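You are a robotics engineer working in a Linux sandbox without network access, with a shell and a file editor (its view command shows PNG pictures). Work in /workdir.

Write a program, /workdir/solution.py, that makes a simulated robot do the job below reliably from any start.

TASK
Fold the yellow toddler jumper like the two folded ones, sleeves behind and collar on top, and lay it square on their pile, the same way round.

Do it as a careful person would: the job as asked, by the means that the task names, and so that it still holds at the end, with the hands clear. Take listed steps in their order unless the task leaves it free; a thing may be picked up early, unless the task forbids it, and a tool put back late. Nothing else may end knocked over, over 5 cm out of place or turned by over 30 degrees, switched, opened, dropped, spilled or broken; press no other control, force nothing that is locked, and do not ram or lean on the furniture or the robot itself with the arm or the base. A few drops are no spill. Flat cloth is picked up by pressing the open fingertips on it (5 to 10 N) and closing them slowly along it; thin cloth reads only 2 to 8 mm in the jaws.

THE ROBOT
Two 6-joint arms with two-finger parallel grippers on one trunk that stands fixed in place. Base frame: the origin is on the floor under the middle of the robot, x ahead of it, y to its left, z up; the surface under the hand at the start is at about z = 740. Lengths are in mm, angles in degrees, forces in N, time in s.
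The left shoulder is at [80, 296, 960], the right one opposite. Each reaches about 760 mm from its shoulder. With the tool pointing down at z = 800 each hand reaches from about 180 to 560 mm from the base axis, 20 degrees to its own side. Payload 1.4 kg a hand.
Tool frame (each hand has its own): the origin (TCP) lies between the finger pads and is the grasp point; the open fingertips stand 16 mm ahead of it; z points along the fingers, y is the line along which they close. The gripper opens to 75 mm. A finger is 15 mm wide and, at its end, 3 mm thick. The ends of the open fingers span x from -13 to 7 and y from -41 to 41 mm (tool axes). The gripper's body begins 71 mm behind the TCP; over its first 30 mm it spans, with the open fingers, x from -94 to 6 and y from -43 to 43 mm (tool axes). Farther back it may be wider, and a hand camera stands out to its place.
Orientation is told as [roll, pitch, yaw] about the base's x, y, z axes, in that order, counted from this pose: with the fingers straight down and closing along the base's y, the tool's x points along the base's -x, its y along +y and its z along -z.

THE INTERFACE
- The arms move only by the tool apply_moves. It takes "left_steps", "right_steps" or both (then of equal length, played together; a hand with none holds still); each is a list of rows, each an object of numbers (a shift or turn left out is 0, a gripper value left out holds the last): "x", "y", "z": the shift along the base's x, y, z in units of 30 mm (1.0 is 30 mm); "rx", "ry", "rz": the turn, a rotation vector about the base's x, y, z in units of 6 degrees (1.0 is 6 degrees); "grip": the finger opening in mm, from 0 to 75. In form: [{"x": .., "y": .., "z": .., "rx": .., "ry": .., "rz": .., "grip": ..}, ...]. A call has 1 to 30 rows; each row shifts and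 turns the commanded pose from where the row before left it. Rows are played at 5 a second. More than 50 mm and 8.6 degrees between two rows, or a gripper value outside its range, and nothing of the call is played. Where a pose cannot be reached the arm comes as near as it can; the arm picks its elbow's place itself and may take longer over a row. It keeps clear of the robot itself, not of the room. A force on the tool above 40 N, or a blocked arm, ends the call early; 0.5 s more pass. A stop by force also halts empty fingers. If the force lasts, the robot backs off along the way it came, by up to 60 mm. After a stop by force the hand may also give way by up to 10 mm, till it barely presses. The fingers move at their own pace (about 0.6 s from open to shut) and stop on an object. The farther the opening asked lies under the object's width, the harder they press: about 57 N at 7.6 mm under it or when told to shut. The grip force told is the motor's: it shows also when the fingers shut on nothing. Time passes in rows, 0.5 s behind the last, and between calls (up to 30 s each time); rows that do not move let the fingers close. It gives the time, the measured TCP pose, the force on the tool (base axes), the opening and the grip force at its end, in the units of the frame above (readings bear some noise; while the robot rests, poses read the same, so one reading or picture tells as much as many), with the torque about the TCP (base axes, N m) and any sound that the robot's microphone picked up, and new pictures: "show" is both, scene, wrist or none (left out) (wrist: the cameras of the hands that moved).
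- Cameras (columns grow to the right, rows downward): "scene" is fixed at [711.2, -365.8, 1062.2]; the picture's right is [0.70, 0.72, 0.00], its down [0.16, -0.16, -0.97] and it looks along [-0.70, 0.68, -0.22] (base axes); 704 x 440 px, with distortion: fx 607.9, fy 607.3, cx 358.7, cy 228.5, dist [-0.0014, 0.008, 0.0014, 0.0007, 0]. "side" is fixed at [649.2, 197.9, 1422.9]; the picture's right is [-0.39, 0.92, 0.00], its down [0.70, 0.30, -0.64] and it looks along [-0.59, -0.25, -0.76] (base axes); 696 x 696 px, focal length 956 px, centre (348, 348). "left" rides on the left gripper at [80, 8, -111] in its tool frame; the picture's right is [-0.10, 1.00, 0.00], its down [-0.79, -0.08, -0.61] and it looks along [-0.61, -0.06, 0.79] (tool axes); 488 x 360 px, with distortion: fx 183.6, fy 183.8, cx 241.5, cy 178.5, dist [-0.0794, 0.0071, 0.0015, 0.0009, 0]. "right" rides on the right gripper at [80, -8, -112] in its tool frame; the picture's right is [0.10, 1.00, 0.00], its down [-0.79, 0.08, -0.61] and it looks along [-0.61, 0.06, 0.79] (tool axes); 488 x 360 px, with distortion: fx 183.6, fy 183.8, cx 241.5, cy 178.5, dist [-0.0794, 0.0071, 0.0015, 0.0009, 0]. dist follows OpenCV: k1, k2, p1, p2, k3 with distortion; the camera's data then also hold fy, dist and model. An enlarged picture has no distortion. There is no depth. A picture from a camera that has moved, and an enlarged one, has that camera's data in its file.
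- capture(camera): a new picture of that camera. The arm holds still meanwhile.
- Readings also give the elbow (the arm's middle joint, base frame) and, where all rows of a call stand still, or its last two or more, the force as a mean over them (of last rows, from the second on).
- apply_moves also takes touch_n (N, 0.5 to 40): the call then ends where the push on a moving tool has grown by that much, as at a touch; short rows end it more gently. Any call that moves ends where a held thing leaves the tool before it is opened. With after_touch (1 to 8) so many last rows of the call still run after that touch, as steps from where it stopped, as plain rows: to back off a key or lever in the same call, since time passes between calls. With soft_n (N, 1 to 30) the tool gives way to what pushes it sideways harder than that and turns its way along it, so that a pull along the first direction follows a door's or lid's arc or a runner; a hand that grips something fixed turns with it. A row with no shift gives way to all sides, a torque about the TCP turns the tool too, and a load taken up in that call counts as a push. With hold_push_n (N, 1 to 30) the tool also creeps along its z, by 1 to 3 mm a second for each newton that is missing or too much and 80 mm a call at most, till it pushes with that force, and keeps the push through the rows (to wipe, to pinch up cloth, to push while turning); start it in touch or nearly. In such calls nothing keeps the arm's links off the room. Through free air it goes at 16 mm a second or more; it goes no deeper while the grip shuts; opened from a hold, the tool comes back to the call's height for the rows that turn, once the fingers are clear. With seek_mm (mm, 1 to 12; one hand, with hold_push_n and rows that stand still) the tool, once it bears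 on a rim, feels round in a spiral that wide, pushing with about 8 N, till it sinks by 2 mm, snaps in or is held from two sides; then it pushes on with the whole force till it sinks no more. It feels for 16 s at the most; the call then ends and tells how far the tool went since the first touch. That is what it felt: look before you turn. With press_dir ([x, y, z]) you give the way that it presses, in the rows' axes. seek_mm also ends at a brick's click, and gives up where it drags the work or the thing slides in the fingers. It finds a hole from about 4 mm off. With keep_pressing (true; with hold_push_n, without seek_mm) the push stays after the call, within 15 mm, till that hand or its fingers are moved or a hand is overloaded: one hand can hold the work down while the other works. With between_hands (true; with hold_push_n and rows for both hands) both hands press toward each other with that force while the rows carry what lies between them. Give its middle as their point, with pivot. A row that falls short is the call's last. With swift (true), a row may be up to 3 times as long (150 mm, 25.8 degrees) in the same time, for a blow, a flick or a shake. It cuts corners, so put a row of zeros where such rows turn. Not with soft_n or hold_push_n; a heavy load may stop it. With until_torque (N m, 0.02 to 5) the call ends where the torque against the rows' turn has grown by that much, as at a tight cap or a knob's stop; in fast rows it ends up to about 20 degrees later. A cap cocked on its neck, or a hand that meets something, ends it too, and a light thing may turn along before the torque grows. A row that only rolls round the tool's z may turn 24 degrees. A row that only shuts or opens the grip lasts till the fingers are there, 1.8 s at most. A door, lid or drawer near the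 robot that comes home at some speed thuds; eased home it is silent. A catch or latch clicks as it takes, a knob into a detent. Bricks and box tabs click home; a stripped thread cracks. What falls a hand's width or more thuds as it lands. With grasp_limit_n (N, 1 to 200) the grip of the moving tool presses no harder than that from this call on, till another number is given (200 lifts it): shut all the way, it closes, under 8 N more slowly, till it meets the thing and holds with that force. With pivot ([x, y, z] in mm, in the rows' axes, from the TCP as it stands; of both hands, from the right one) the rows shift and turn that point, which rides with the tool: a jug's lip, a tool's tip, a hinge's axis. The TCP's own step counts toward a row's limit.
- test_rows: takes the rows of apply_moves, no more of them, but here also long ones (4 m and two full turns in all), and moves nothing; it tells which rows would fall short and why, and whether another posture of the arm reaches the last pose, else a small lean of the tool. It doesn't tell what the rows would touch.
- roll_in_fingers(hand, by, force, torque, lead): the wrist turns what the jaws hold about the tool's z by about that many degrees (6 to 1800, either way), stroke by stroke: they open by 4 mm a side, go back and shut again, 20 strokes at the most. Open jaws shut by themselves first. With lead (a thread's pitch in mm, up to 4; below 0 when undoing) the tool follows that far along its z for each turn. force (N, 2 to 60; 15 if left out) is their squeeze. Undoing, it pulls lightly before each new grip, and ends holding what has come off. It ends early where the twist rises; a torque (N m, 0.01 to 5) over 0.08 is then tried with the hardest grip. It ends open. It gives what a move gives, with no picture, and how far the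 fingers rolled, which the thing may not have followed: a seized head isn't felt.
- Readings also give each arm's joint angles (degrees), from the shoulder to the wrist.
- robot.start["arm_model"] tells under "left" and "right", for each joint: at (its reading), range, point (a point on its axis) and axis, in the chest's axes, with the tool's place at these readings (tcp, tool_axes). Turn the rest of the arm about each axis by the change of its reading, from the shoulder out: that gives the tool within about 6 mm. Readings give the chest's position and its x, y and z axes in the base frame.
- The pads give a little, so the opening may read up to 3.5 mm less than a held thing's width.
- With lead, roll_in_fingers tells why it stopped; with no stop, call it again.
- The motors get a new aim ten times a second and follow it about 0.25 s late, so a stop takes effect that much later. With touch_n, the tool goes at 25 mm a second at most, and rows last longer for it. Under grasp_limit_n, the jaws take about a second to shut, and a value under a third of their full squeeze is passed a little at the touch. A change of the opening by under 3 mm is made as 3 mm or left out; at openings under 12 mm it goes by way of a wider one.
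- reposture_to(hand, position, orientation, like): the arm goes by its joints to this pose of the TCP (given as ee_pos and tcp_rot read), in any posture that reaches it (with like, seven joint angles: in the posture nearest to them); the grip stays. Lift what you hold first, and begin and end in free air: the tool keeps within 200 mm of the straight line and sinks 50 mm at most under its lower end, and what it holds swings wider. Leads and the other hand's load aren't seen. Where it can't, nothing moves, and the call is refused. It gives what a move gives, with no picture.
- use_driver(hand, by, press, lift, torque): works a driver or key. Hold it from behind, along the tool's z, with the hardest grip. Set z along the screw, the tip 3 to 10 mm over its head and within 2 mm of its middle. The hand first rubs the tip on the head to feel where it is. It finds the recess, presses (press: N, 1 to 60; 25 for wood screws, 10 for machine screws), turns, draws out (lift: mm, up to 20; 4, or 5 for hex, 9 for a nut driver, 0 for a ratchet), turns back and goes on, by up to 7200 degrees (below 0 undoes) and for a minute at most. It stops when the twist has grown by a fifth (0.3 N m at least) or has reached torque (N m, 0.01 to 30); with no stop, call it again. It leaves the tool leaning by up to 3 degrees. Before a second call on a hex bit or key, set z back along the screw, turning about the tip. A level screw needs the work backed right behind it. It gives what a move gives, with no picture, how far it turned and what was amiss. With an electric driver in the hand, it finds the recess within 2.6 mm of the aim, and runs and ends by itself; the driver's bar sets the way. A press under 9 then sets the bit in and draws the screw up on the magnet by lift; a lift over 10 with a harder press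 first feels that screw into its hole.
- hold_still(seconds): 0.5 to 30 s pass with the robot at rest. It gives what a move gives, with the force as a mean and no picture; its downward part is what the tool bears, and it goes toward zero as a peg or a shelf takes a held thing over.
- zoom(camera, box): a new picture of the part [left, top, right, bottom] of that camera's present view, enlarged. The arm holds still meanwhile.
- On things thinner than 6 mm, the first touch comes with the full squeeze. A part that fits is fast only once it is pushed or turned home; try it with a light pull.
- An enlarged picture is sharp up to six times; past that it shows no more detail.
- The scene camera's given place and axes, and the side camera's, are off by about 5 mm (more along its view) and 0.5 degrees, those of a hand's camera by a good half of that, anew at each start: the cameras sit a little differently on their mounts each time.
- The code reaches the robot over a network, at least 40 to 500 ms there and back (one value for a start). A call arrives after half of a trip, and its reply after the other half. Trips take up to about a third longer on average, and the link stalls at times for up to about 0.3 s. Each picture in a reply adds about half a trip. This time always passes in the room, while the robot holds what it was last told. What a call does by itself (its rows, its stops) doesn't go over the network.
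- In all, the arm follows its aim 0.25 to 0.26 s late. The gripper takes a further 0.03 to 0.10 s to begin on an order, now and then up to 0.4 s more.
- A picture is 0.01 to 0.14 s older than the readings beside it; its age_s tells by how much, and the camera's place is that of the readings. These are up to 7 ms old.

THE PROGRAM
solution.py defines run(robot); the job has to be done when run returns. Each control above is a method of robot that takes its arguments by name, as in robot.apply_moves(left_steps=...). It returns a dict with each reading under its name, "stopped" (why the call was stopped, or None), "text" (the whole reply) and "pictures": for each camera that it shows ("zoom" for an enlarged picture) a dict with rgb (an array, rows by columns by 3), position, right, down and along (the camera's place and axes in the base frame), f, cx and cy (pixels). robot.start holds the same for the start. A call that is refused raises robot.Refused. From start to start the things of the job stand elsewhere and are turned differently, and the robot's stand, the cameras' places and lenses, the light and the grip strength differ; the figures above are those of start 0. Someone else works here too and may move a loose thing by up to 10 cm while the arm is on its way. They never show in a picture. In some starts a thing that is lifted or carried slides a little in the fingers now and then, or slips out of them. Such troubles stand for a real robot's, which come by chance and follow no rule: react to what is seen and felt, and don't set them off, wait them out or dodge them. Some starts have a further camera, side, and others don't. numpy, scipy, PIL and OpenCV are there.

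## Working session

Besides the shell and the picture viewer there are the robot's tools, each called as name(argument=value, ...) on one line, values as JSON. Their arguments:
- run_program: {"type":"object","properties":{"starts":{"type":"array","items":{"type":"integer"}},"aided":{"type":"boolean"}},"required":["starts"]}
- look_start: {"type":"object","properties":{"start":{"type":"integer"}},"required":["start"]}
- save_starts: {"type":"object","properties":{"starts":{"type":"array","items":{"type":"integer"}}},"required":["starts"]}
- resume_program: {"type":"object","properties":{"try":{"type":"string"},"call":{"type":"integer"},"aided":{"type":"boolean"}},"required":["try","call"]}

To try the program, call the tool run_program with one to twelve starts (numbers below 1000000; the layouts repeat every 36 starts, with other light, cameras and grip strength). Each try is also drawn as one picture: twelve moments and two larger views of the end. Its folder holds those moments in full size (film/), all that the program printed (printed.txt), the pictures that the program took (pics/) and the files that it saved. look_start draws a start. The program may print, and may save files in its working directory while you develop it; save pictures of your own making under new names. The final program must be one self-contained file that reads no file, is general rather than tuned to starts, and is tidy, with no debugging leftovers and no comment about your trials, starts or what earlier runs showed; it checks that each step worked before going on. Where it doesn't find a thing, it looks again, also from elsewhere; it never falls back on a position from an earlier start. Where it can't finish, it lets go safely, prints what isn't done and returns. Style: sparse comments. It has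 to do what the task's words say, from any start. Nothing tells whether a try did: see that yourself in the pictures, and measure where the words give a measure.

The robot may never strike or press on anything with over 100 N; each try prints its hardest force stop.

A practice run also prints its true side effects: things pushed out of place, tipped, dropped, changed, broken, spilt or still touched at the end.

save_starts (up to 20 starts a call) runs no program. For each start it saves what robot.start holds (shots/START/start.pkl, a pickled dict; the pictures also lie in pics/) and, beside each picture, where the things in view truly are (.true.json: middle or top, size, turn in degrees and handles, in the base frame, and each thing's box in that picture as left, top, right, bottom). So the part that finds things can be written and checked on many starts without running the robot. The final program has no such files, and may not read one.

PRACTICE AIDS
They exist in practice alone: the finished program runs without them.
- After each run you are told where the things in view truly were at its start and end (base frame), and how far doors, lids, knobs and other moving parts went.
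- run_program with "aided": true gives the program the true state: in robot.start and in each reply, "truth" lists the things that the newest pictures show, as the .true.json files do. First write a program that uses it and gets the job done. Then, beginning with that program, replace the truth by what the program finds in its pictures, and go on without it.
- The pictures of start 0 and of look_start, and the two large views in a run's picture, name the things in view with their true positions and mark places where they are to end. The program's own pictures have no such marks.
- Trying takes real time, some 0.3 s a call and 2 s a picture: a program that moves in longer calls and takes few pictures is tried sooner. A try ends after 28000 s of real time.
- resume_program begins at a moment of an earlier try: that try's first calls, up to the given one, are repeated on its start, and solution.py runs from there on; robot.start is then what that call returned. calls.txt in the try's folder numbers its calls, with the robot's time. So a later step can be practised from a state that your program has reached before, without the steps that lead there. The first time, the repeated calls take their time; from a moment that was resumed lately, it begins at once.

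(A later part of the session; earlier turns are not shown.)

```bash
cd /workdir/dev; ls; cat job.py; cat vary.py; cat devwrap.py
```

```text
build.sh
cal3.pkl
cal4.py
cal5.py
cal6.pkl
cal6.py
cal7.py
calib2.py
calib3.py
calib_an.py
clear.py
core_arm.py
core_arm_025.py
core_eye.py
core_eye_012.py
core_eye_018.py
core_eye_025.py
core_eye_028.py
core_rig.py
core_rig_018.py
core_rig_025.py
core_rig_027.py
core_rig_028.py
core_rig_030.py
corner.npy
corner.pkl
crop.py
design.py
devproxy.py
devwrap.py
devwrap_030.py
dry.py
e1.py
e2.py
e3.py
e4.py
e5.py
e6.py
e7.py
ecommon.py
fake.py
fakeres.py
final.sh
hang.py
job.py
job_012.py
job_014.py
job_016.py
job_017.py
job_018.py
job_025.py
job_027.py
job_028.py
job_029.py
job_030.py
job_031.py
kin.py
lib0.py
lib1.py
look.py
old_core_rig.py
pv.py
rep.sh
res.sh
sheet.py
sides.npy
sol_018.py
state.py
states
t1.py
t10.py
t11.py
t12.py
t13.py
t14.py
t15.py
t16.py
t17.py
t18.py
t19.py
t2.py
t20.py
t21.py
t22.py
t23.py
t24.py
t25.py
t26.py
t27.py
t28.py
t29.py
t3.py
t30.py
t31.py
t32.py
t33.py
t34.py
t35.py
t36.py
t37.py
t38.py
t39.py
t4.py
t40.py
t41.py
t42.py
t43.py
t44.py
t45.py
t46.py
t47.py
t48.py
t49.py
t5.py
t6.py
t7.py
t8.py
t9.py
tl.py
tops.py
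tv.py
vary.py
views.pkl
views6.pkl
vis.py
x1.py
x2.py
x3.py
x4.py
x5.py
xtail.py


WORK = Lie(264, -35, 12)    # where the jumper is folded; turned so that the right wrist can take the finished fold
FOLD = 85                   # half the width of the folded jumper
PILE_TOP = 51


def arc(flat):
    """Stations of a half circle that is flattened to this share at its top: (degrees, along, up)."""
    for a in (25, 55, 90, 125, 155, 180):
        k = 1 - (1 - flat) * np.sin(np.radians(a))
        yield a, k * np.cos(np.radians(a)), k * np.sin(np.radians(a))


def edgewise(frame, s, height, tilt, opening=0):
    """The right hand with its far finger's long edge level across this frame, at s."""
    R = turn(Z, frame.yaw) @ turn(Y, -tilt) @ turn(X, 38) @ rpy(0, 0, -90)
    return {'right': (frame.at(s, 57, height) - opening / 2 * R[:, 1], R)}


def parked(hand):
    return {hand: (vec(330, SIDE[hand] * 285, TABLE + 170), rpy(0, 0, -SIDE[hand] * 10))}


class Job(Rig):
    def survey(self, height):
        """Maps the jumper from above; height is that of its edges over the table."""
        stations = [pair(BASE, *a) for a in ((330, 125, 205), (455, 200, 190), (505, 115, 150, -14, 40))]
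        views = self.look(*stations[::1 if self.aim['left'][0][0] < 440 else -1])
        self.mask, self.height = top_view(views, 'jumper', height), height
        if area(self.mask) < 15000:
            views += self.look(*[pair(BASE, 430, 250, 260, 0, yaw) for yaw in (-40, 40)])
            self.mask = top_view(views, 'jumper', height)
        if area(self.mask) < 15000:
            raise Failed('the jumper is not to be seen')
        return views

    def refit(self, height, slack):
        """Maps the jumper again, and follows it if it has shifted by more than the slack."""
        self.survey(height)
        lie, miss = fit_body(self.mask, self.lie.heading)
        if miss > 6:
            raise Failed('the jumper lies rumpled')
        if np.linalg.norm(lie.at(0, 130) - self.lie.at(0, 130)) + 2 * abs(lie.heading - self.lie.heading) > slack:
            self.lie = lie

    def edge(self, hand, s, span=7):
        """How far the jumper reaches out on this hand's side, about s below the collar's top."""
        own = self.lie.own(GRID[self.mask])
        return (SIDE[hand] * own[abs(own[:, 0] - s) < span, 1]).max(initial=0)

    def widest(self, hand, first, last):
        """The s in this range at which the jumper reaches out farthest on this hand's side."""
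        s, w = self.lie.own(GRID[self.mask]).T
        w = SIDE[hand] * w * (s > first) * (s < last)
        return s[w > w.max() - 2].mean()

    def bump(self, hand):
        """The highest bump on the lower half of this hand's side: its height and its place."""
        along = np.arange(100, 350, 5)
        edges = np.array([self.edge(hand, s, 4) for s in along])
        heights = (edges - ndimage.grey_opening(edges, 15, mode='nearest')) * (along > 190) * (along < 325)
        crest = heights >= heights.max() - 5
        return heights.max(), vec(along[crest].mean(), edges[crest].max())

    def approach(self, poses, opening, lean):
        """Goes to these poses over the jumper and makes sure that its edges there still lie as mapped."""
        views = self.look({**parked('left'), **parked('right'), **poses}, grip=opening, lean=lean)
        points = edge_points(views, 'jumper', self.height)
        points = points[cKDTree([p[:2] for p, _ in poses.values()]).query(points)[0] < 190]
        if len(points) >= 10 and np.median(cKDTree(rim_of(self.mask)).query(points)[0]) > 16:
            raise Stopped('the jumper has moved')

    def take(self, spots, opening, force, lean):
        spots = {h: (p, self.arms[h].leaned(p, R, lean)) for h, (p, R) in spots.items()}
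        self.approach(raised(spots, 70), opening, lean)
        for harder in range(3):
            if self.pinch(spots, opening, force + harder, lean):
                return
            self.let_go(spots, opening, 20 * Z)
        raise Stopped('the fingers closed on nothing')

    def until(self, step, worked, tries=3):
        """Repeats a step until a look shows that it has worked, and tells whether it has."""
        for _ in range(tries):
            try:
                step()
            except Stopped as stop:
                print(f'{step.__name__} was cut short: {stop}')
                self.set_down()
            if worked():
                return True
        return False

    def find_jumper(self):
        """Finds the spread jumper, and the errors of arms and cameras from its outline."""
        for _ in range(3):
            views = self.survey(2)
            line = Lie(0, np.clip(GRID[self.mask][:, 1].mean(), -50, 50), 0)
            views += self.look(*[pair(line, *a) for a in (
                (365, 135, 160, -30, 0), (280, 200, 100, 10, -30), (400, 200, 100, -30, 45),
                (400, 170, 100, 0, 90), (540, 125, 150, -40, 90), (600, 120, 110, -40, 0))])
            middle = GRID[top_view(views, 'jumper', 2)].mean(0)
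            lie = fit_lie(edge_points(views, 'jumper', 4), Lie(*middle + (185, 0), 180))
            self.lie, miss = calibrate(views, lie, list(self.arms.values()))
            self.mask, self.first_views = top_view(views, 'jumper', 2), views
            if miss < 2.5:
                return True
        return False

    def outspread(self):
        return [h for h in SIDE if self.edge(h, 240, 60) > 295]

    def sleeves_in(self):
        """Turns each outspread sleeve over, so that it lies along the side."""
        hands, spot, crease_top, angle = self.outspread(), vec(236, 355), vec(40, 148), 25
        across = vec(-np.sin(np.radians(angle)), np.cos(np.radians(angle)))
        radius = (spot - crease_top) @ across - 14
        middle = spot - (radius + 14) * across

        def at(place, height, tilt=0):
            return {h: pose for h, pose in pair(self.lie, *place, height, 0, angle, tilt).items() if h in hands}
        self.take(at(spot, 1), 34, 6, -Y)
        self.move(*[at(middle + radius * along * across, 14 + radius * up, min(a / 5, 20)) for a, along, up in arc(0.85)], step=30)
        self.move(at(middle - (radius + 2) * across, 15, 20), grip=34)
        last = middle - (radius + 12) * across
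        self.move(at(last, 22, 20), at(last - (10, 0), 50, 20), at(last - (70, 0), 100), step=30)

    def sleeves_are_in(self):
        self.refit(4, 25)
        return not self.outspread()

    def turn_over(self):
        """Lifts the jumper by its shoulders and lays it down toward the robot, on its face."""
        s, w = 47, 130
        self.take(pair(self.lie, s, w, 1, -38, 65), 36, 6, -Y)
        x, y = self.lie.at(s, 0)[:2]
        self.lie, taut = WORK, w + 3
        rising = ((25, 80), (90, 190), (130, 300), (130, 390))
        self.move(*[pair(Lie(0, y, 0), min(x + dx, 710), taut, z, -40, 65) for dx, z in rising], step=35, lean=-Y)

        def lead(*stations, **options):
            self.move(*[pair(WORK, s, taut, *rest) for s, *rest in stations], lean=WORK.lean, **options)
        lead((425, 395, -40, 65, -52), (445, 385, -40, 65, -54), step=25, rest=5)
        lead((445, 360, -40, 65, -51), (405, 325, -40, 65, -38), (320, 270, -40, 65, -14), (205, 175, -40, 65), (125, 85, -33, 75), step=25)
        lead((65, 30, -25, 88), (45, 12, -25, 88), step=25)
        lead((44, 13, -25, 88), grip=30)
        lead((30, 13, -25, 88), (13, 22, -25, 88), (20, 80, -25, 88), step=15)    # strokes the collar flat

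    def is_turned_over(self):
        self.refit(5, 0)
        return abs(self.lie.heading) < 90

    def turn_in(self, hand, s, last, over=0):
        """Gathers the edge at s and turns it over to the place last, on top of cloth that is over high."""
        side, lie, edge, opening = SIDE[hand], self.lie, self.edge(hand, s), 32

        def at(place, height, roll=20):
            return {hand: (lie.at(place[0], side * place[1], height), turn(Z, lie.yaw) @ turn(X, side * roll) @ rpy(0, 0, 0))}
        held, lean = vec(s, edge - 27), lie.slant(side)
        self.take(at(held + (0, opening / 2), 1, 0), opening, 6, lie.lean)
        if self.state[hand + '_grip_width'] < 2.6:    # only the upper layer is held, and the lower one will lag
            last = last - (0, 0.12 * edge)
        middle, radius = (held + last) / 2, (held - last) / 2
        rise = min(0.88 * np.linalg.norm(radius), 36)
        self.move(*[at(middle + radius * along, 16 + over * a / 180 + rise * np.sin(np.radians(a)), a / 9) for a, along, _ in arc(0.85)],
                  step=18, lean=lean)
        self.move(at(last - (0, 2), over + 17), grip=opening, lean=lean)
        self.move(at(last - (0, 20), over + 20), at(last - (0, 40), over + 32), at(last - (0, 20), 90, 0), at((last[0], 120), 170, 0),
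                  step=40, lean=lean)

    def swing_cuff(self, hand):
        """Takes a cuff that stands out and swings it about the elbow, onto the back."""
        spot, elbow = self.bump(hand)[1] + (6, -16), vec(170, 0)
        radius, first = np.linalg.norm(spot - elbow), np.arctan2(*(spot - elbow)[::-1])

        def at(angle, height):
            place = elbow + radius * vec(np.cos(angle), np.sin(angle))
            return {hand: pair(self.lie, *place, height, -35, 70)[hand]}
        self.take(at(first, 1), 34, 6, self.lie.lean)
        angles = np.linspace(first, np.arcsin(min((FOLD - 30) / radius, 1)), 4)
        self.move(*map(at, angles, (28, 32, 28, 20)), step=15, lean=self.lie.lean)
        self.let_go([hand], 30, vec(0, 15, 60))

    def flaw(self, hand):
        """What still stands out on this hand's side: the whole side, the cuff, the shoulder or nothing."""
        if self.edge(hand, 170, 15) > 150:
            return 'side'
        if self.bump(hand)[0] > 8.5:
            return 'cuff'
        if self.edge(hand, 70, 45) > 122:
            return 'shoulder'
        return None

    def sides_in(self):
        """Turns the sides with the sleeves onto the back, or tucks in what still stands out."""
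        for hand, over in zip(SIDE, (0, 7)):
            flaw = self.flaw(hand)
            if flaw == 'side':
                s = min(self.widest(hand, 160, 215) - 14, 182)    # on the upper arm, just short of the elbow
                self.turn_in(hand, s, vec(s - 15, 2 * FOLD + 14 - self.edge(hand, s)), over)
            elif flaw == 'cuff':
                self.swing_cuff(hand)
            elif flaw == 'shoulder':
                s = self.widest(hand, 30, 110)
                self.turn_in(hand, s, vec(s, 2 * FOLD + 5 - self.edge(hand, s)))

    def sides_are_in(self):
        self.refit(8, 15)
        return not any(map(self.flaw, SIDE))

    def fold_sides(self):
        return self.until(self.sides_in, self.sides_are_in) or 'side' not in map(self.flaw, SIDE)

    def fold_in_half(self):
        """Lays the shoulders beyond the hem and a little to the left: lifting by the fold draws them back."""
        frame, w, beyond, ends = Box(self.mask).centre, 67, 33, {'left': 8, 'right': -2}
        own = frame.own(GRID[self.mask])
        spots = {h: 15 + own[abs(own[:, 1] - side * w) < 4, 0].min() for h, side in SIDE.items()}
        hem = np.median([own[abs(own[:, 1] - v) < 4, 0].max() for v in range(-60, 61, 10)])
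        line = (own[:, 0].min() + hem + beyond) / 2

        def at(a, along, up, base=8, tilt=0):
            return {h: pair(frame, line - (line - s) * along, w + ends[h] * a / 180, base + a / 9 + (line - s) * up,
                            -33 - a / 26, 97 - a / 11, tilt)[h] for h, s in spots.items()}
        self.move(pair(frame, -120, 110, 120, -25, 70), grip=36)
        self.take(at(0, 1, 0, base=3, tilt=-7), 36, 7, frame.lean)
        self.move(*[at(*station) for station in arc(0.88)], step=25, lean=frame.lean)
        self.let_go(SIDE, 30, vec(0, 25, 70))

    def is_halved(self):
        self.survey(18)
        return Box(self.mask).size.max() < 260

    def find_pile(self):
        """Measures the pile from above, beginning where the first views showed it."""
        self.move(parked('left'))
        views = self.first_views
        for x, y in ((400, -400), (330, -600), (480, -550), (330, -450)):
            for _ in range(2):
                mask = top_view(views, 'pile', 42)
                if area(mask) < 3000:
                    break
                middle = GRID[mask].mean(0)
                views = self.look(*[{'right': (BASE.at(*middle + shift, z), rpy(0, 0, yaw))}
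                                    for shift, z, yaw in (((-20, 20), 230, 0), ((-50, 50), 150, -30))])
                self.pile = pile_in(views)
                if self.pile and np.linalg.norm(self.pile.centre.origin - middle) < 60:
                    return True
            views = self.look({'right': (BASE.at(x, y, 250), rpy(0, 0, -30))})
        return False

    def clamp_fold(self):
        """Shuts the fingers' long edges on the fold and lifts it, so that the jumper hangs flat."""
        self.bite = bite = self.bites.pop(0)
        packet, tilt, wide = Box(self.mask), 8, bite + 21
        frame = Lie(*packet.centre.at(-packet.size[0] / 2, 0)[:2], packet.centre.yaw + 4)

        def press(height, share, opening):
            tip, R = edgewise(frame, bite, height, tilt, opening)['right']
            return {'right': self.arms['right'].pressing(tip, R, 7 * share, 57 * frame.lean)}, opening
        self.move({**parked('left'), **edgewise(frame, bite, 120, tilt + 15, wide)}, grip=wide, lean=frame.lean)
        self.approach(edgewise(frame, bite, 60, tilt, wide), wide, frame.lean)
        self.play([press(z, share, wide) for z, share in ((42, 0), (32, 0), (23, 0.1), (16, 0.3), (13, 0.6), (12, 1), (12, 1))])
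        with suppress(Dropped):
            self.play([press(12, 1, w) for w in (*np.linspace(wide, 13, 8)[1:], 0, 0, 0)])
        if not 3 < self.state['right_grip_width'] < 15:
            self.play([press(12, 0.5, w) for w in (30, 45, wide)])
            self.move(edgewise(frame, bite, 70, tilt, wide), step=15, lean=frame.lean)
            raise Stopped('the fingers did not shut evenly on the fold')
        self.move(*[edgewise(frame, bite + s, *rest) for s, *rest in ((5, 45, 20), (40, 120, 35), (50, 250, 42))], step=25, lean=frame.lean)

    def is_picked_up(self):
        if not self.holds('right') and not self.is_halved():
            raise Failed('the jumper has come unfolded')
        return self.holds('right')

    def pick_up(self):
        self.bites = [45, 38, 45, 35]
        return self.until(self.clamp_fold, self.is_picked_up, len(self.bites))

    def carry_to_pile(self):
        """Takes the hanging jumper to the pile and makes sure that the pile is still there."""
        for _ in range(3):
            frame, lean = self.pile.centre, self.pile.centre.slant(1)
            self.move(edgewise(frame, 115, 255, 42), step=30, lean=lean)
            points = edge_points(self.look(edgewise(frame, 115, 255, 42), grip=None, lean=lean), 'pile', 40)
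            if len(points) > 20 and np.percentile(abs(self.pile.beyond(points)), 80) < 12:
                return self.holds('right')
            self.pile = pile_in(self.look(*[edgewise(frame, s, 340, 25) for s in (130, 30)], grip=None, lean=lean)) or self.pile
        raise Failed('the pile is not to be seen')

    def lay_on_pile(self):
        """Lets the jumper hang just beyond the pile and draws its fold across to the near edge."""
        frame = Lie(*self.pile.centre.at(0, 2)[:2], self.pile.centre.yaw)
        shorter = 0.57 * (self.bite - 35)
        held, low = shorter - 75, PILE_TOP + 14

        def lead(*stations):
            self.move(*[edgewise(frame, *station) for station in stations], step=15, lean=frame.slant(1))

        def opened(tilt, opening):
            return edgewise(frame, held, low + opening * np.sin(np.radians(tilt)), tilt, opening)
        endings = [(tilt, wide) for wide in (50, 36) for tilt in (30, 22, 15, 8)]
        tilt, wide = next(((t, w) for t, w in endings if self.possible('right', opened(t, w + 8)['right'], w)), (4, 30))
        lead((120, 228 - shorter, 45), (114, 196 - shorter, 45), (68, 178 - shorter, 42), (20, 148 - shorter / 2, 25 + tilt / 2))
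        lead((held + 48, 108, 10 + tilt * 0.8), (held + 12, 76, tilt), (held, low, tilt))
        with suppress(Stopped):
            self.play([(opened(tilt, w), w) for w in np.linspace(18, wide, 4)])
        self.rise('right', 140, wide)
        return self.lies_square()

    def lies_square(self):
        pile = self.pile.centre
        stations = [{'right': (pile.at(*place), rpy(0, 0, yaw))} for *place, yaw in ((-10, 20, 250, 0), (50, 20, 220, -20))]
        mask = top_view(self.look(*stations, grip=75), 'jumper', PILE_TOP + 17)
        if area(mask) < 10000:
            raise Failed('the jumper does not lie on the pile')
        box = Box(mask)
        corners = np.array([box.centre.at(*box.size * (a, b) / 2) for a in (-1, 1) for b in (-1, 1)])
        return abs(abs(pile.own(corners)) - self.pile.size / 2).max() < 28 and box.sticks_out < 18


def run(robot):
    job = Job(robot)
    stages = [('finding the spread jumper', job.find_jumper),
              ('turning the sleeves in', lambda: job.until(job.sleeves_in, job.sleeves_are_in)),
              ('turning the jumper over', lambda: job.until(job.turn_over, job.is_turned_over)),
              ('folding the sides back', job.fold_sides),
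              ('folding it in half', lambda: job.until(job.fold_in_half, job.is_halved)),
              ('finding the pile', job.find_pile),
              ('picking it up', job.pick_up),
              ('carrying it to the pile', job.carry_to_pile),
              ('laying it square on the pile', job.lay_on_pile)]
    for n, (name, stage) in enumerate(stages):
        try:
            if not stage():
                raise Failed(f'{name} did not work')
        except (Failed, ValueError, robot.Refused) as failure:
            job.set_down()
            print(f'Gave up: {failure}. Not done:', '; '.join(name for name, _ in stages[n:]))
            return
    print('The jumper lies folded on the pile.')


def vary(start):
    plain = Job.lies_square
    def patted(self):
        plain(self)
        pile, force = self.pile.centre, (8, 16)[start % 2]
        note('variant', force)
        for s, w in ((62, -25), (62, 25), (0, 22), (0, -25)):
            frame = Lie(*pile.at(0, w)[:2], pile.yaw)
            tilt = next((t for t in (0, 6, 12, 18) if self.arms['right'].reaches(*edgewise(frame, s, PILE_TOP + 5, t, 60)['right'])), 24)
            if not self.possible('right', edgewise(frame, s - 8, PILE_TOP + 65, tilt, 60)['right'], 60): continue
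            def press(height, share):
                tip, R = edgewise(frame, s, PILE_TOP + height + 30 * np.sin(np.radians(tilt)), tilt, 60)['right']
                return {'right': self.arms['right'].pressing(tip, R, force * share, 57 * frame.lean)}, 60
            try:
                self.move(edgewise(frame, s, PILE_TOP + 65, tilt, 60), grip=60, lean=frame.slant(1))
                self.play([press(*a) for a in ((48, 0), (36, 0), (26, 0.1), (18, 0.4), (14, 0.7), (12, 1), (12, 1))])
                note('pat', tilt, self.state['right_ft_force'], (self.pose('right')[0] - pile.at(0, 0, PILE_TOP)).round())
                self.play([press(*a) for a in ((14, 0.5), (22, 0.1), (40, 0), (65, 0))])
            except Failed as e:
                note('STOP pat', e); self.rise('right', 140, 60)
        self.rise('right', 160, 60)
        return plain(self)
    Job.lies_square = patted


import pickle, time, sys, traceback
class Proxy:
    """Development only: records every call."""
    def __init__(s, robot):
        s.r, s.start, s.log, s.Refused = robot, robot.start, [], getattr(robot, 'Refused', Exception)
        s.f = open('log.txt', 'w'); s.t0 = time.time(); s.rig = None; s.notes = []
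    def say(s, *a):
        print(*a, file=s.f, flush=True)
    def where(s):
        f, names = sys._getframe(), []
        while f:
            if isinstance(f.f_locals.get('self'), Rig) and f.f_code.co_name[0] != '<': names.append(f.f_code.co_name)
            f = f.f_back
        if 'lies_square' in names: names = [n.replace('lies_square', 'check_pile') for n in names if n != 'lay_on_pile']
        return [n for n in names[::-1] if n not in ('do', 'wrapped', 'fold_sides', 'play', 'move', 'until', 'lead', 'refit', 'sleeves_are_in', 'is_turned_over', 'sides_are_in', 'is_halved', 'is_picked_up')] or ['do']
    def __getattr__(s, name):
        def call(**kw):
            path = s.where(); tag = '/'.join(path)
            if hasattr(s.r, 'fake'): s.r.path = path
            res = getattr(s.r, name)(**kw)
            if name == 'test_rows':
                s.say('test', res['text'][:200]); return res
            s.log.append((tag, dict(res, job=dict(errors={h: a.errors.copy() for h, a in s.rig.arms.items()}, white=dict(s.rig.white), aim=dict(s.rig.aim), sent=dict(s.rig.sent))), {h: a.errors.copy() for h, a in s.rig.arms.items()}))
            s.say('#%d' % len(s.log), tag, name, 't=%s' % res.get('clock'), 'real %.0f' % (time.time() - s.t0), res.get('stopped') or '')
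            if tag.endswith(('check_pile/look', 'survey/look')):
                for t in res.get('truth') or []:
                    if t['name'].startswith('yellow'): s.say('TRUTH', {k: t.get(k) for k in ('centre', 'corners', 'top_z', 'neck', 'lies_open')})
            if name == 'apply_moves':
                for h in SIDE:
                    if h + '_steps' in kw:
                        R = rpy(*res[h + '_tcp_rot']); p = np.array(res[h + '_ee_pos']) + R @ TIP
                        s.say('   ', h[0], len(kw[h + '_steps']), 'tip', p.round(1), res[h + '_tcp_rot'], 'err', (p - s.rig.sent[h][0]).round(1), 'F', res[h + '_ft_force'], 'w', res[h + '_grip_width'], res[h + '_grasp_force'])
                for l in res['text'].split('\n'):
                    if not l.startswith(('clock', 'left_', 'right_', 'chest', 'left joints', 'right joints', 'stopped', 'stops so far')): s.say('    |', l[:300])
            return res
        return call
    def save(s):
        pickle.dump((s.start, s.log), open('log.pkl', 'wb'))

def note(*a):
    PROXY.say('NOTE', *a)

SCENES = [[711, -366, 1062], [642, -620, 1166], [608, -524, 1111], [142, -741, 1112], [494, -621, 1182], [115, -643, 1067], [-109, -534, 1092], [719, -826, 1125], [384, -579, 1184], [41, -667, 1175], [154, -673, 1063], [551, -481, 1088], [687, -478, 1086], [463, -688, 1037], [-75, -1009, 1226], [298, -719, 1091], [764, 475, 1090], [732, 392, 1181], [-43, -678, 1039], [801, -473, 1170], [-16, -846, 1263], [794, 468, 1098], [762, 362, 1145], [410, -720, 1056], [204, -632, 1103], [35, -686, 1169], [202, -637, 1162], [-261, 385, 1167], [740, -450, 1052], [713, -528, 1061], [710, -488, 1026], [-132, -865, 1094], [337, -627, 1102], [248, -1030, 1124], [130, -706, 1064], [-43, -619, 1129]]

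def show(b):
    return b and 'middle %s yaw %.1f size %.0f x %.0f out %.0f' % (b.centre.origin.round(), b.centre.yaw, *b.size, b.sticks_out)
def watch(cls, name, before=None, after=None):
    f = getattr(cls, name)
    def wrapped(self, *a, **k):
        if before: before(self, *a, **k)
        try: out = f(self, *a, **k)
        except Exception as e:
            if not hasattr(e, 'told'): e.told = note('STOP', name, repr(e)[:110])
            raise
        if after: after(self, out, *a, **k)
        return out
    wrapped.__name__ = name
    setattr(cls, name, wrapped)
watch(Job, '__init__', after=lambda j, o, *a: setattr(PROXY, 'rig', j))
watch(Job, 'refit', after=lambda j, o, *a: note('widths', [[int(j.edge(h, s)) for s in (40, 100, 160, 200, 260, 310, 345)] for h in SIDE]))
watch(Job, 'pinch', after=lambda j, o, spots, *a: note('pinch', int(not o), [j.state[h + '_grip_width'] for h in spots]))
watch(Job, 'turn_in', lambda j, h, s, last, *a: note('turn in', h, np.r_[s, j.edge(h, s), last].round()))
watch(Job, 'swing_cuff', lambda j, h: note('cuff', h, np.hstack(j.bump(h)).round()))
watch(Job, 'fold_in_half', lambda j: note('strip', show(Box(j.mask))))
watch(Job, 'find_jumper', after=lambda j, o: note('jumper', j.lie.numbers.round(1), [np.degrees(a.errors[:6]).round(1) for a in j.arms.values()]))
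watch(Job, 'find_pile', after=lambda j, o: note('pile', show(j.pile)))
watch(Job, 'clamp_fold', lambda j: note('packet', show(Box(j.mask))), lambda j, o: note('clamp', j.state['right_grip_width']))
watch(Box, '__init__', after=lambda b, o, m: globals().update(LAST=b))
watch(Job, 'lies_square', after=lambda j, o: note('on pile', show(LAST), 'off', (LAST.centre.origin - j.pile.centre.origin).round()))
watch(Job, 'possible', after=lambda j, o, h, pose, w: note('end', o, w))
for name in ('take', 'approach', 'sleeves_in', 'turn_over', 'sides_in', 'carry_to_pile', 'lay_on_pile'): watch(Job, name)
real_run = run
def run(robot):
    global PROXY
    PROXY = robot = Proxy(robot)
    vary(int(np.argmin(np.linalg.norm(np.array(SCENES) - np.array(robot.start['pictures']['scene']['position']), axis=1))))
    try:
        real_run(robot)
    except Exception as e:
        tb = traceback.extract_tb(e.__traceback__)
        note('FAILED', repr(e)[:150], [(t.name, t.lineno) for t in tb[1:]])
        print('FAILED', len(robot.log), repr(e)[:90], [t.name for t in tb[2:]])
    finally:
        robot.save()
```

```bash
cd /workdir/dev; cat core_arm.py; cat final.sh build.sh rep.sh; diff job.py job_031.py
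```

```text
from contextlib import suppress

import numpy as np
import cv2
from scipy import ndimage
from scipy.optimize import least_squares
from scipy.spatial import cKDTree
from scipy.spatial.transform import Rotation

SIDE = {'left': 1, 'right': -1}
X, Y, Z = np.eye(3)
TIP = np.array([-3.0, 0.0, 16.0])                      # middle of the fingertips, tool frame
STIFFNESS = np.array([80, 80, 80, 10, 10, 10]) * 1e3   # joints, N mm per radian


def vec(*a):
    return np.array(a, float)


def unit(v):
    return v / np.linalg.norm(v)


def expm(v):
    return cv2.Rodrigues(np.asarray(v, float))[0]


def logm(R):
    return Rotation.from_matrix(R).as_rotvec()


def turn(axis, degrees):
    return expm(np.radians(degrees) * unit(np.asarray(axis, float)))


def rpy(roll, pitch, yaw):
    return turn(Z, yaw) @ turn(Y, pitch) @ turn(X, roll) @ np.diag([-1.0, 1.0, -1.0])


class Arm:
    """Kinematics of one arm. A pose is (place of the fingertips, tool axes)."""
    JOINTS = [0, 1, 3, 4, 5, 6]

    def __init__(self, model, chest):
        pick = lambda key: np.array(model[key], float)[self.JOINTS]
        self.q0, self.limits = np.radians(pick('at')), np.radians(pick('range'))
        self.points = pick('point') + chest
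        self.axes = np.array([unit(a) for a in pick('axis')])
        u, _, v = np.linalg.svd(np.array(model['tool_axes']).T)
        self.R0 = u @ v
        self.tip0 = np.array(model['tcp']) + chest + self.R0 @ TIP
        base, shoulder, elbow, bend, swing, roll = self.points
        wrist = roll + self.axes[5] * ((swing - roll) @ self.axes[5])
        self.wrist = self.R0.T @ (wrist - self.tip0)
        self.shoulder = complex(np.hypot(*(shoulder - base)[:2]), (shoulder - base)[2])
        self.links = np.linalg.norm([elbow - shoulder, bend - elbow, wrist - bend], axis=1)
        self.errors = np.zeros(15)    # of the joints, of the camera's place and axes, and of the arm's place
        self.angles0 = self.angles(self.tip0, self.R0)
        self.signs = np.sign(self.angles(*self.forward(self.q0 + 0.01)[:2]) - self.angles0)

    def forward(self, q):
        """Pose at these joint angles, with each joint's place and axis."""
        R, t, points, axes = np.eye(3), np.zeros(3), [], []
        for p, a, dq in zip(self.points, self.axes, q - self.q0):
            points.append(R @ p + t)
            axes.append(R @ a)
            E = expm(a * dq)
            R, t = R @ E, R @ (p - E @ p) + t
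        return R @ self.tip0 + t, R @ self.R0, np.array(points), np.array(axes)

    def angles(self, tip, R):
        d = tip + R @ self.wrist - self.points[0]
        out = unit(vec(d[0], d[1], 0))
        rise = np.arctan2(R[2, 2], R[:, 2] @ out)
        a, b, c = self.links
        span = complex(d @ out, d[2]) - c * np.exp(1j * rise) - self.shoulder
        cos = (abs(span) ** 2 - a * a - b * b) / (2 * a * b)
        if abs(cos) > 1:
            return None
        elbow = np.arccos(cos)
        upper = np.angle(span) + np.arctan2(b * np.sin(elbow), a + b * cos)
        normal = np.cos(rise) * Z - np.sin(rise) * out
        return vec(np.arctan2(d[1], d[0]), upper, elbow, upper - elbow - rise,
                   np.arcsin(R[:, 2] @ vec(-out[1], out[0], 0)), np.arctan2(R[:, 1] @ normal, -R[:, 0] @ normal))

    def inverse(self, tip, R):
        """Joint angles for a pose, or None if it lies too far off."""
        angles = self.angles(tip, R)
        return None if angles is None else self.q0 + self.signs * (angles - self.angles0)

    def reaches(self, tip, R):
        out = unit((tip - self.points[0]) * (1, 1, 0))
        low, high = self.limits.T + self.errors[:6]
        return all(q is not None and ((q > low + 0.06) & (q < high - 0.06)).all()
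                   for q in (self.inverse(tip - self.errors[12:] + k * out, R) for k in (0, 8)))

    def leaned(self, tip, R, axis=None):
        """The tool axes nearest to R, leaning away from the arm's base, that reach the tip."""
        if axis is None:
            axis = np.cross((tip - self.points[0]) * (1, 1, 0), Z)
        for degrees in range(80):
            lean = turn(axis, degrees) @ R
            if self.reaches(tip, lean):
                return lean
        raise Failed('a place is out of reach')

    def asked(self, tip, R):
        """The pose to ask for so that the hand truly comes to the one given."""
        q = self.inverse(tip - self.errors[12:], R)
        return (tip, R) if q is None else self.forward(q - self.errors[:6])[:2]

    def pressing(self, tip, R, force, offset=0):
        """The pose to ask for so that the soft joints press down with this force, that far off the tip."""
        q = self.inverse(tip, R)
        if q is None:
            raise Failed('a place is out of reach')
        _, _, points, axes = self.forward(q)
        return self.forward(q - force * np.cross(axes, tip + offset - points)[:, 2] / STIFFNESS)[:2]

    def rows_between(self, a, b):
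        """How many rows a step needs; a nearly straight elbow has to bend slowly."""
        elbows = np.degrees([q[2] for q in (self.angles(*a), self.angles(*b)) if q is not None] or [0])
        return int(max(apart(tcp(a), tcp(b), 48, 8.4), np.ptp(elbows) / 5 * (elbows.min() < 50))) + 1


class Failed(Exception):
    pass
#!/bin/sh
cd /workdir/dev; cat core_arm.py core_eye.py core_rig.py job.py > ../solution.py
#!/bin/sh
cd /workdir/dev; cat core_arm.py core_eye.py core_rig.py job.py devwrap.py vary.py > ../solution.py
#!/bin/bash
# rep.sh RUN starts
N=$1; S=$2
python3 tv.py $N $S survey:2 230 1.4 7 c; cp ../v/a.png ../v/b.png
python3 tv.py $N $S survey:3 220 1.35 7 c; cp ../v/a.png ../v/c.png
python3 tv.py $N $S check_pile 150 0.92
for s in ${S//,/ }; do echo $s $(grep "NOTE" ../runs/${N}_start$s/log.txt | grep "variant\|widths\|turn in\|pinch\|cuff\|packet\|clamp\|on pile\|STOP\|NOTE end\|FAIL" | sed 's/NOTE //; s/{.*//; s/pinch /p/; s/widths //; s/turn in //; s/, /,/g; s/middle //' | tail -n +1 | awk '!(/^\[\[/ && !seen++)' | tr '\n' ';' | cut -c1-760); done
53,56c53
<         """The s in this range at which the jumper reaches out farthest on this hand's side."""
<         s, w = self.lie.own(GRID[self.mask]).T
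<         w = SIDE[hand] * w * (s > first) * (s < last)
<         return s[w > w.max() - 2].mean()
---
>         return max((self.edge(hand, s), s) for s in range(first, last + 1, 5))
154,156c151,153
<     def turn_in(self, hand, s, last, over=0):
<         """Gathers the edge at s and turns it over to the place last, on top of cloth that is over high."""
<         side, lie, edge, opening = SIDE[hand], self.lie, self.edge(hand, s), 32
---
>     def turn_in(self, hand, s, edge, last, over=0):
>         """Gathers the edge at (s, edge) and turns it over to the place last, where it is let go that high."""
>         side, lie, opening = SIDE[hand], self.lie, 32
200,201c197,198
<                 s = min(self.widest(hand, 160, 215) - 14, 182)    # on the upper arm, just short of the elbow
<                 self.turn_in(hand, s, vec(s - 15, 2 * FOLD + 14 - self.edge(hand, s)), over)
---
>                 edge, s = self.widest(hand, 160, 180)
>                 self.turn_in(hand, s, edge, vec(s - 12, 2 * FOLD + 16 - edge), over)
205,206c202,203
<                 s = self.widest(hand, 30, 110)
<                 self.turn_in(hand, s, vec(s, 2 * FOLD + 5 - self.edge(hand, s)))
---
>                 edge, s = self.widest(hand, 30, 110)
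>                 self.turn_in(hand, s, edge, vec(s, 2 * FOLD + 5 - edge))
```

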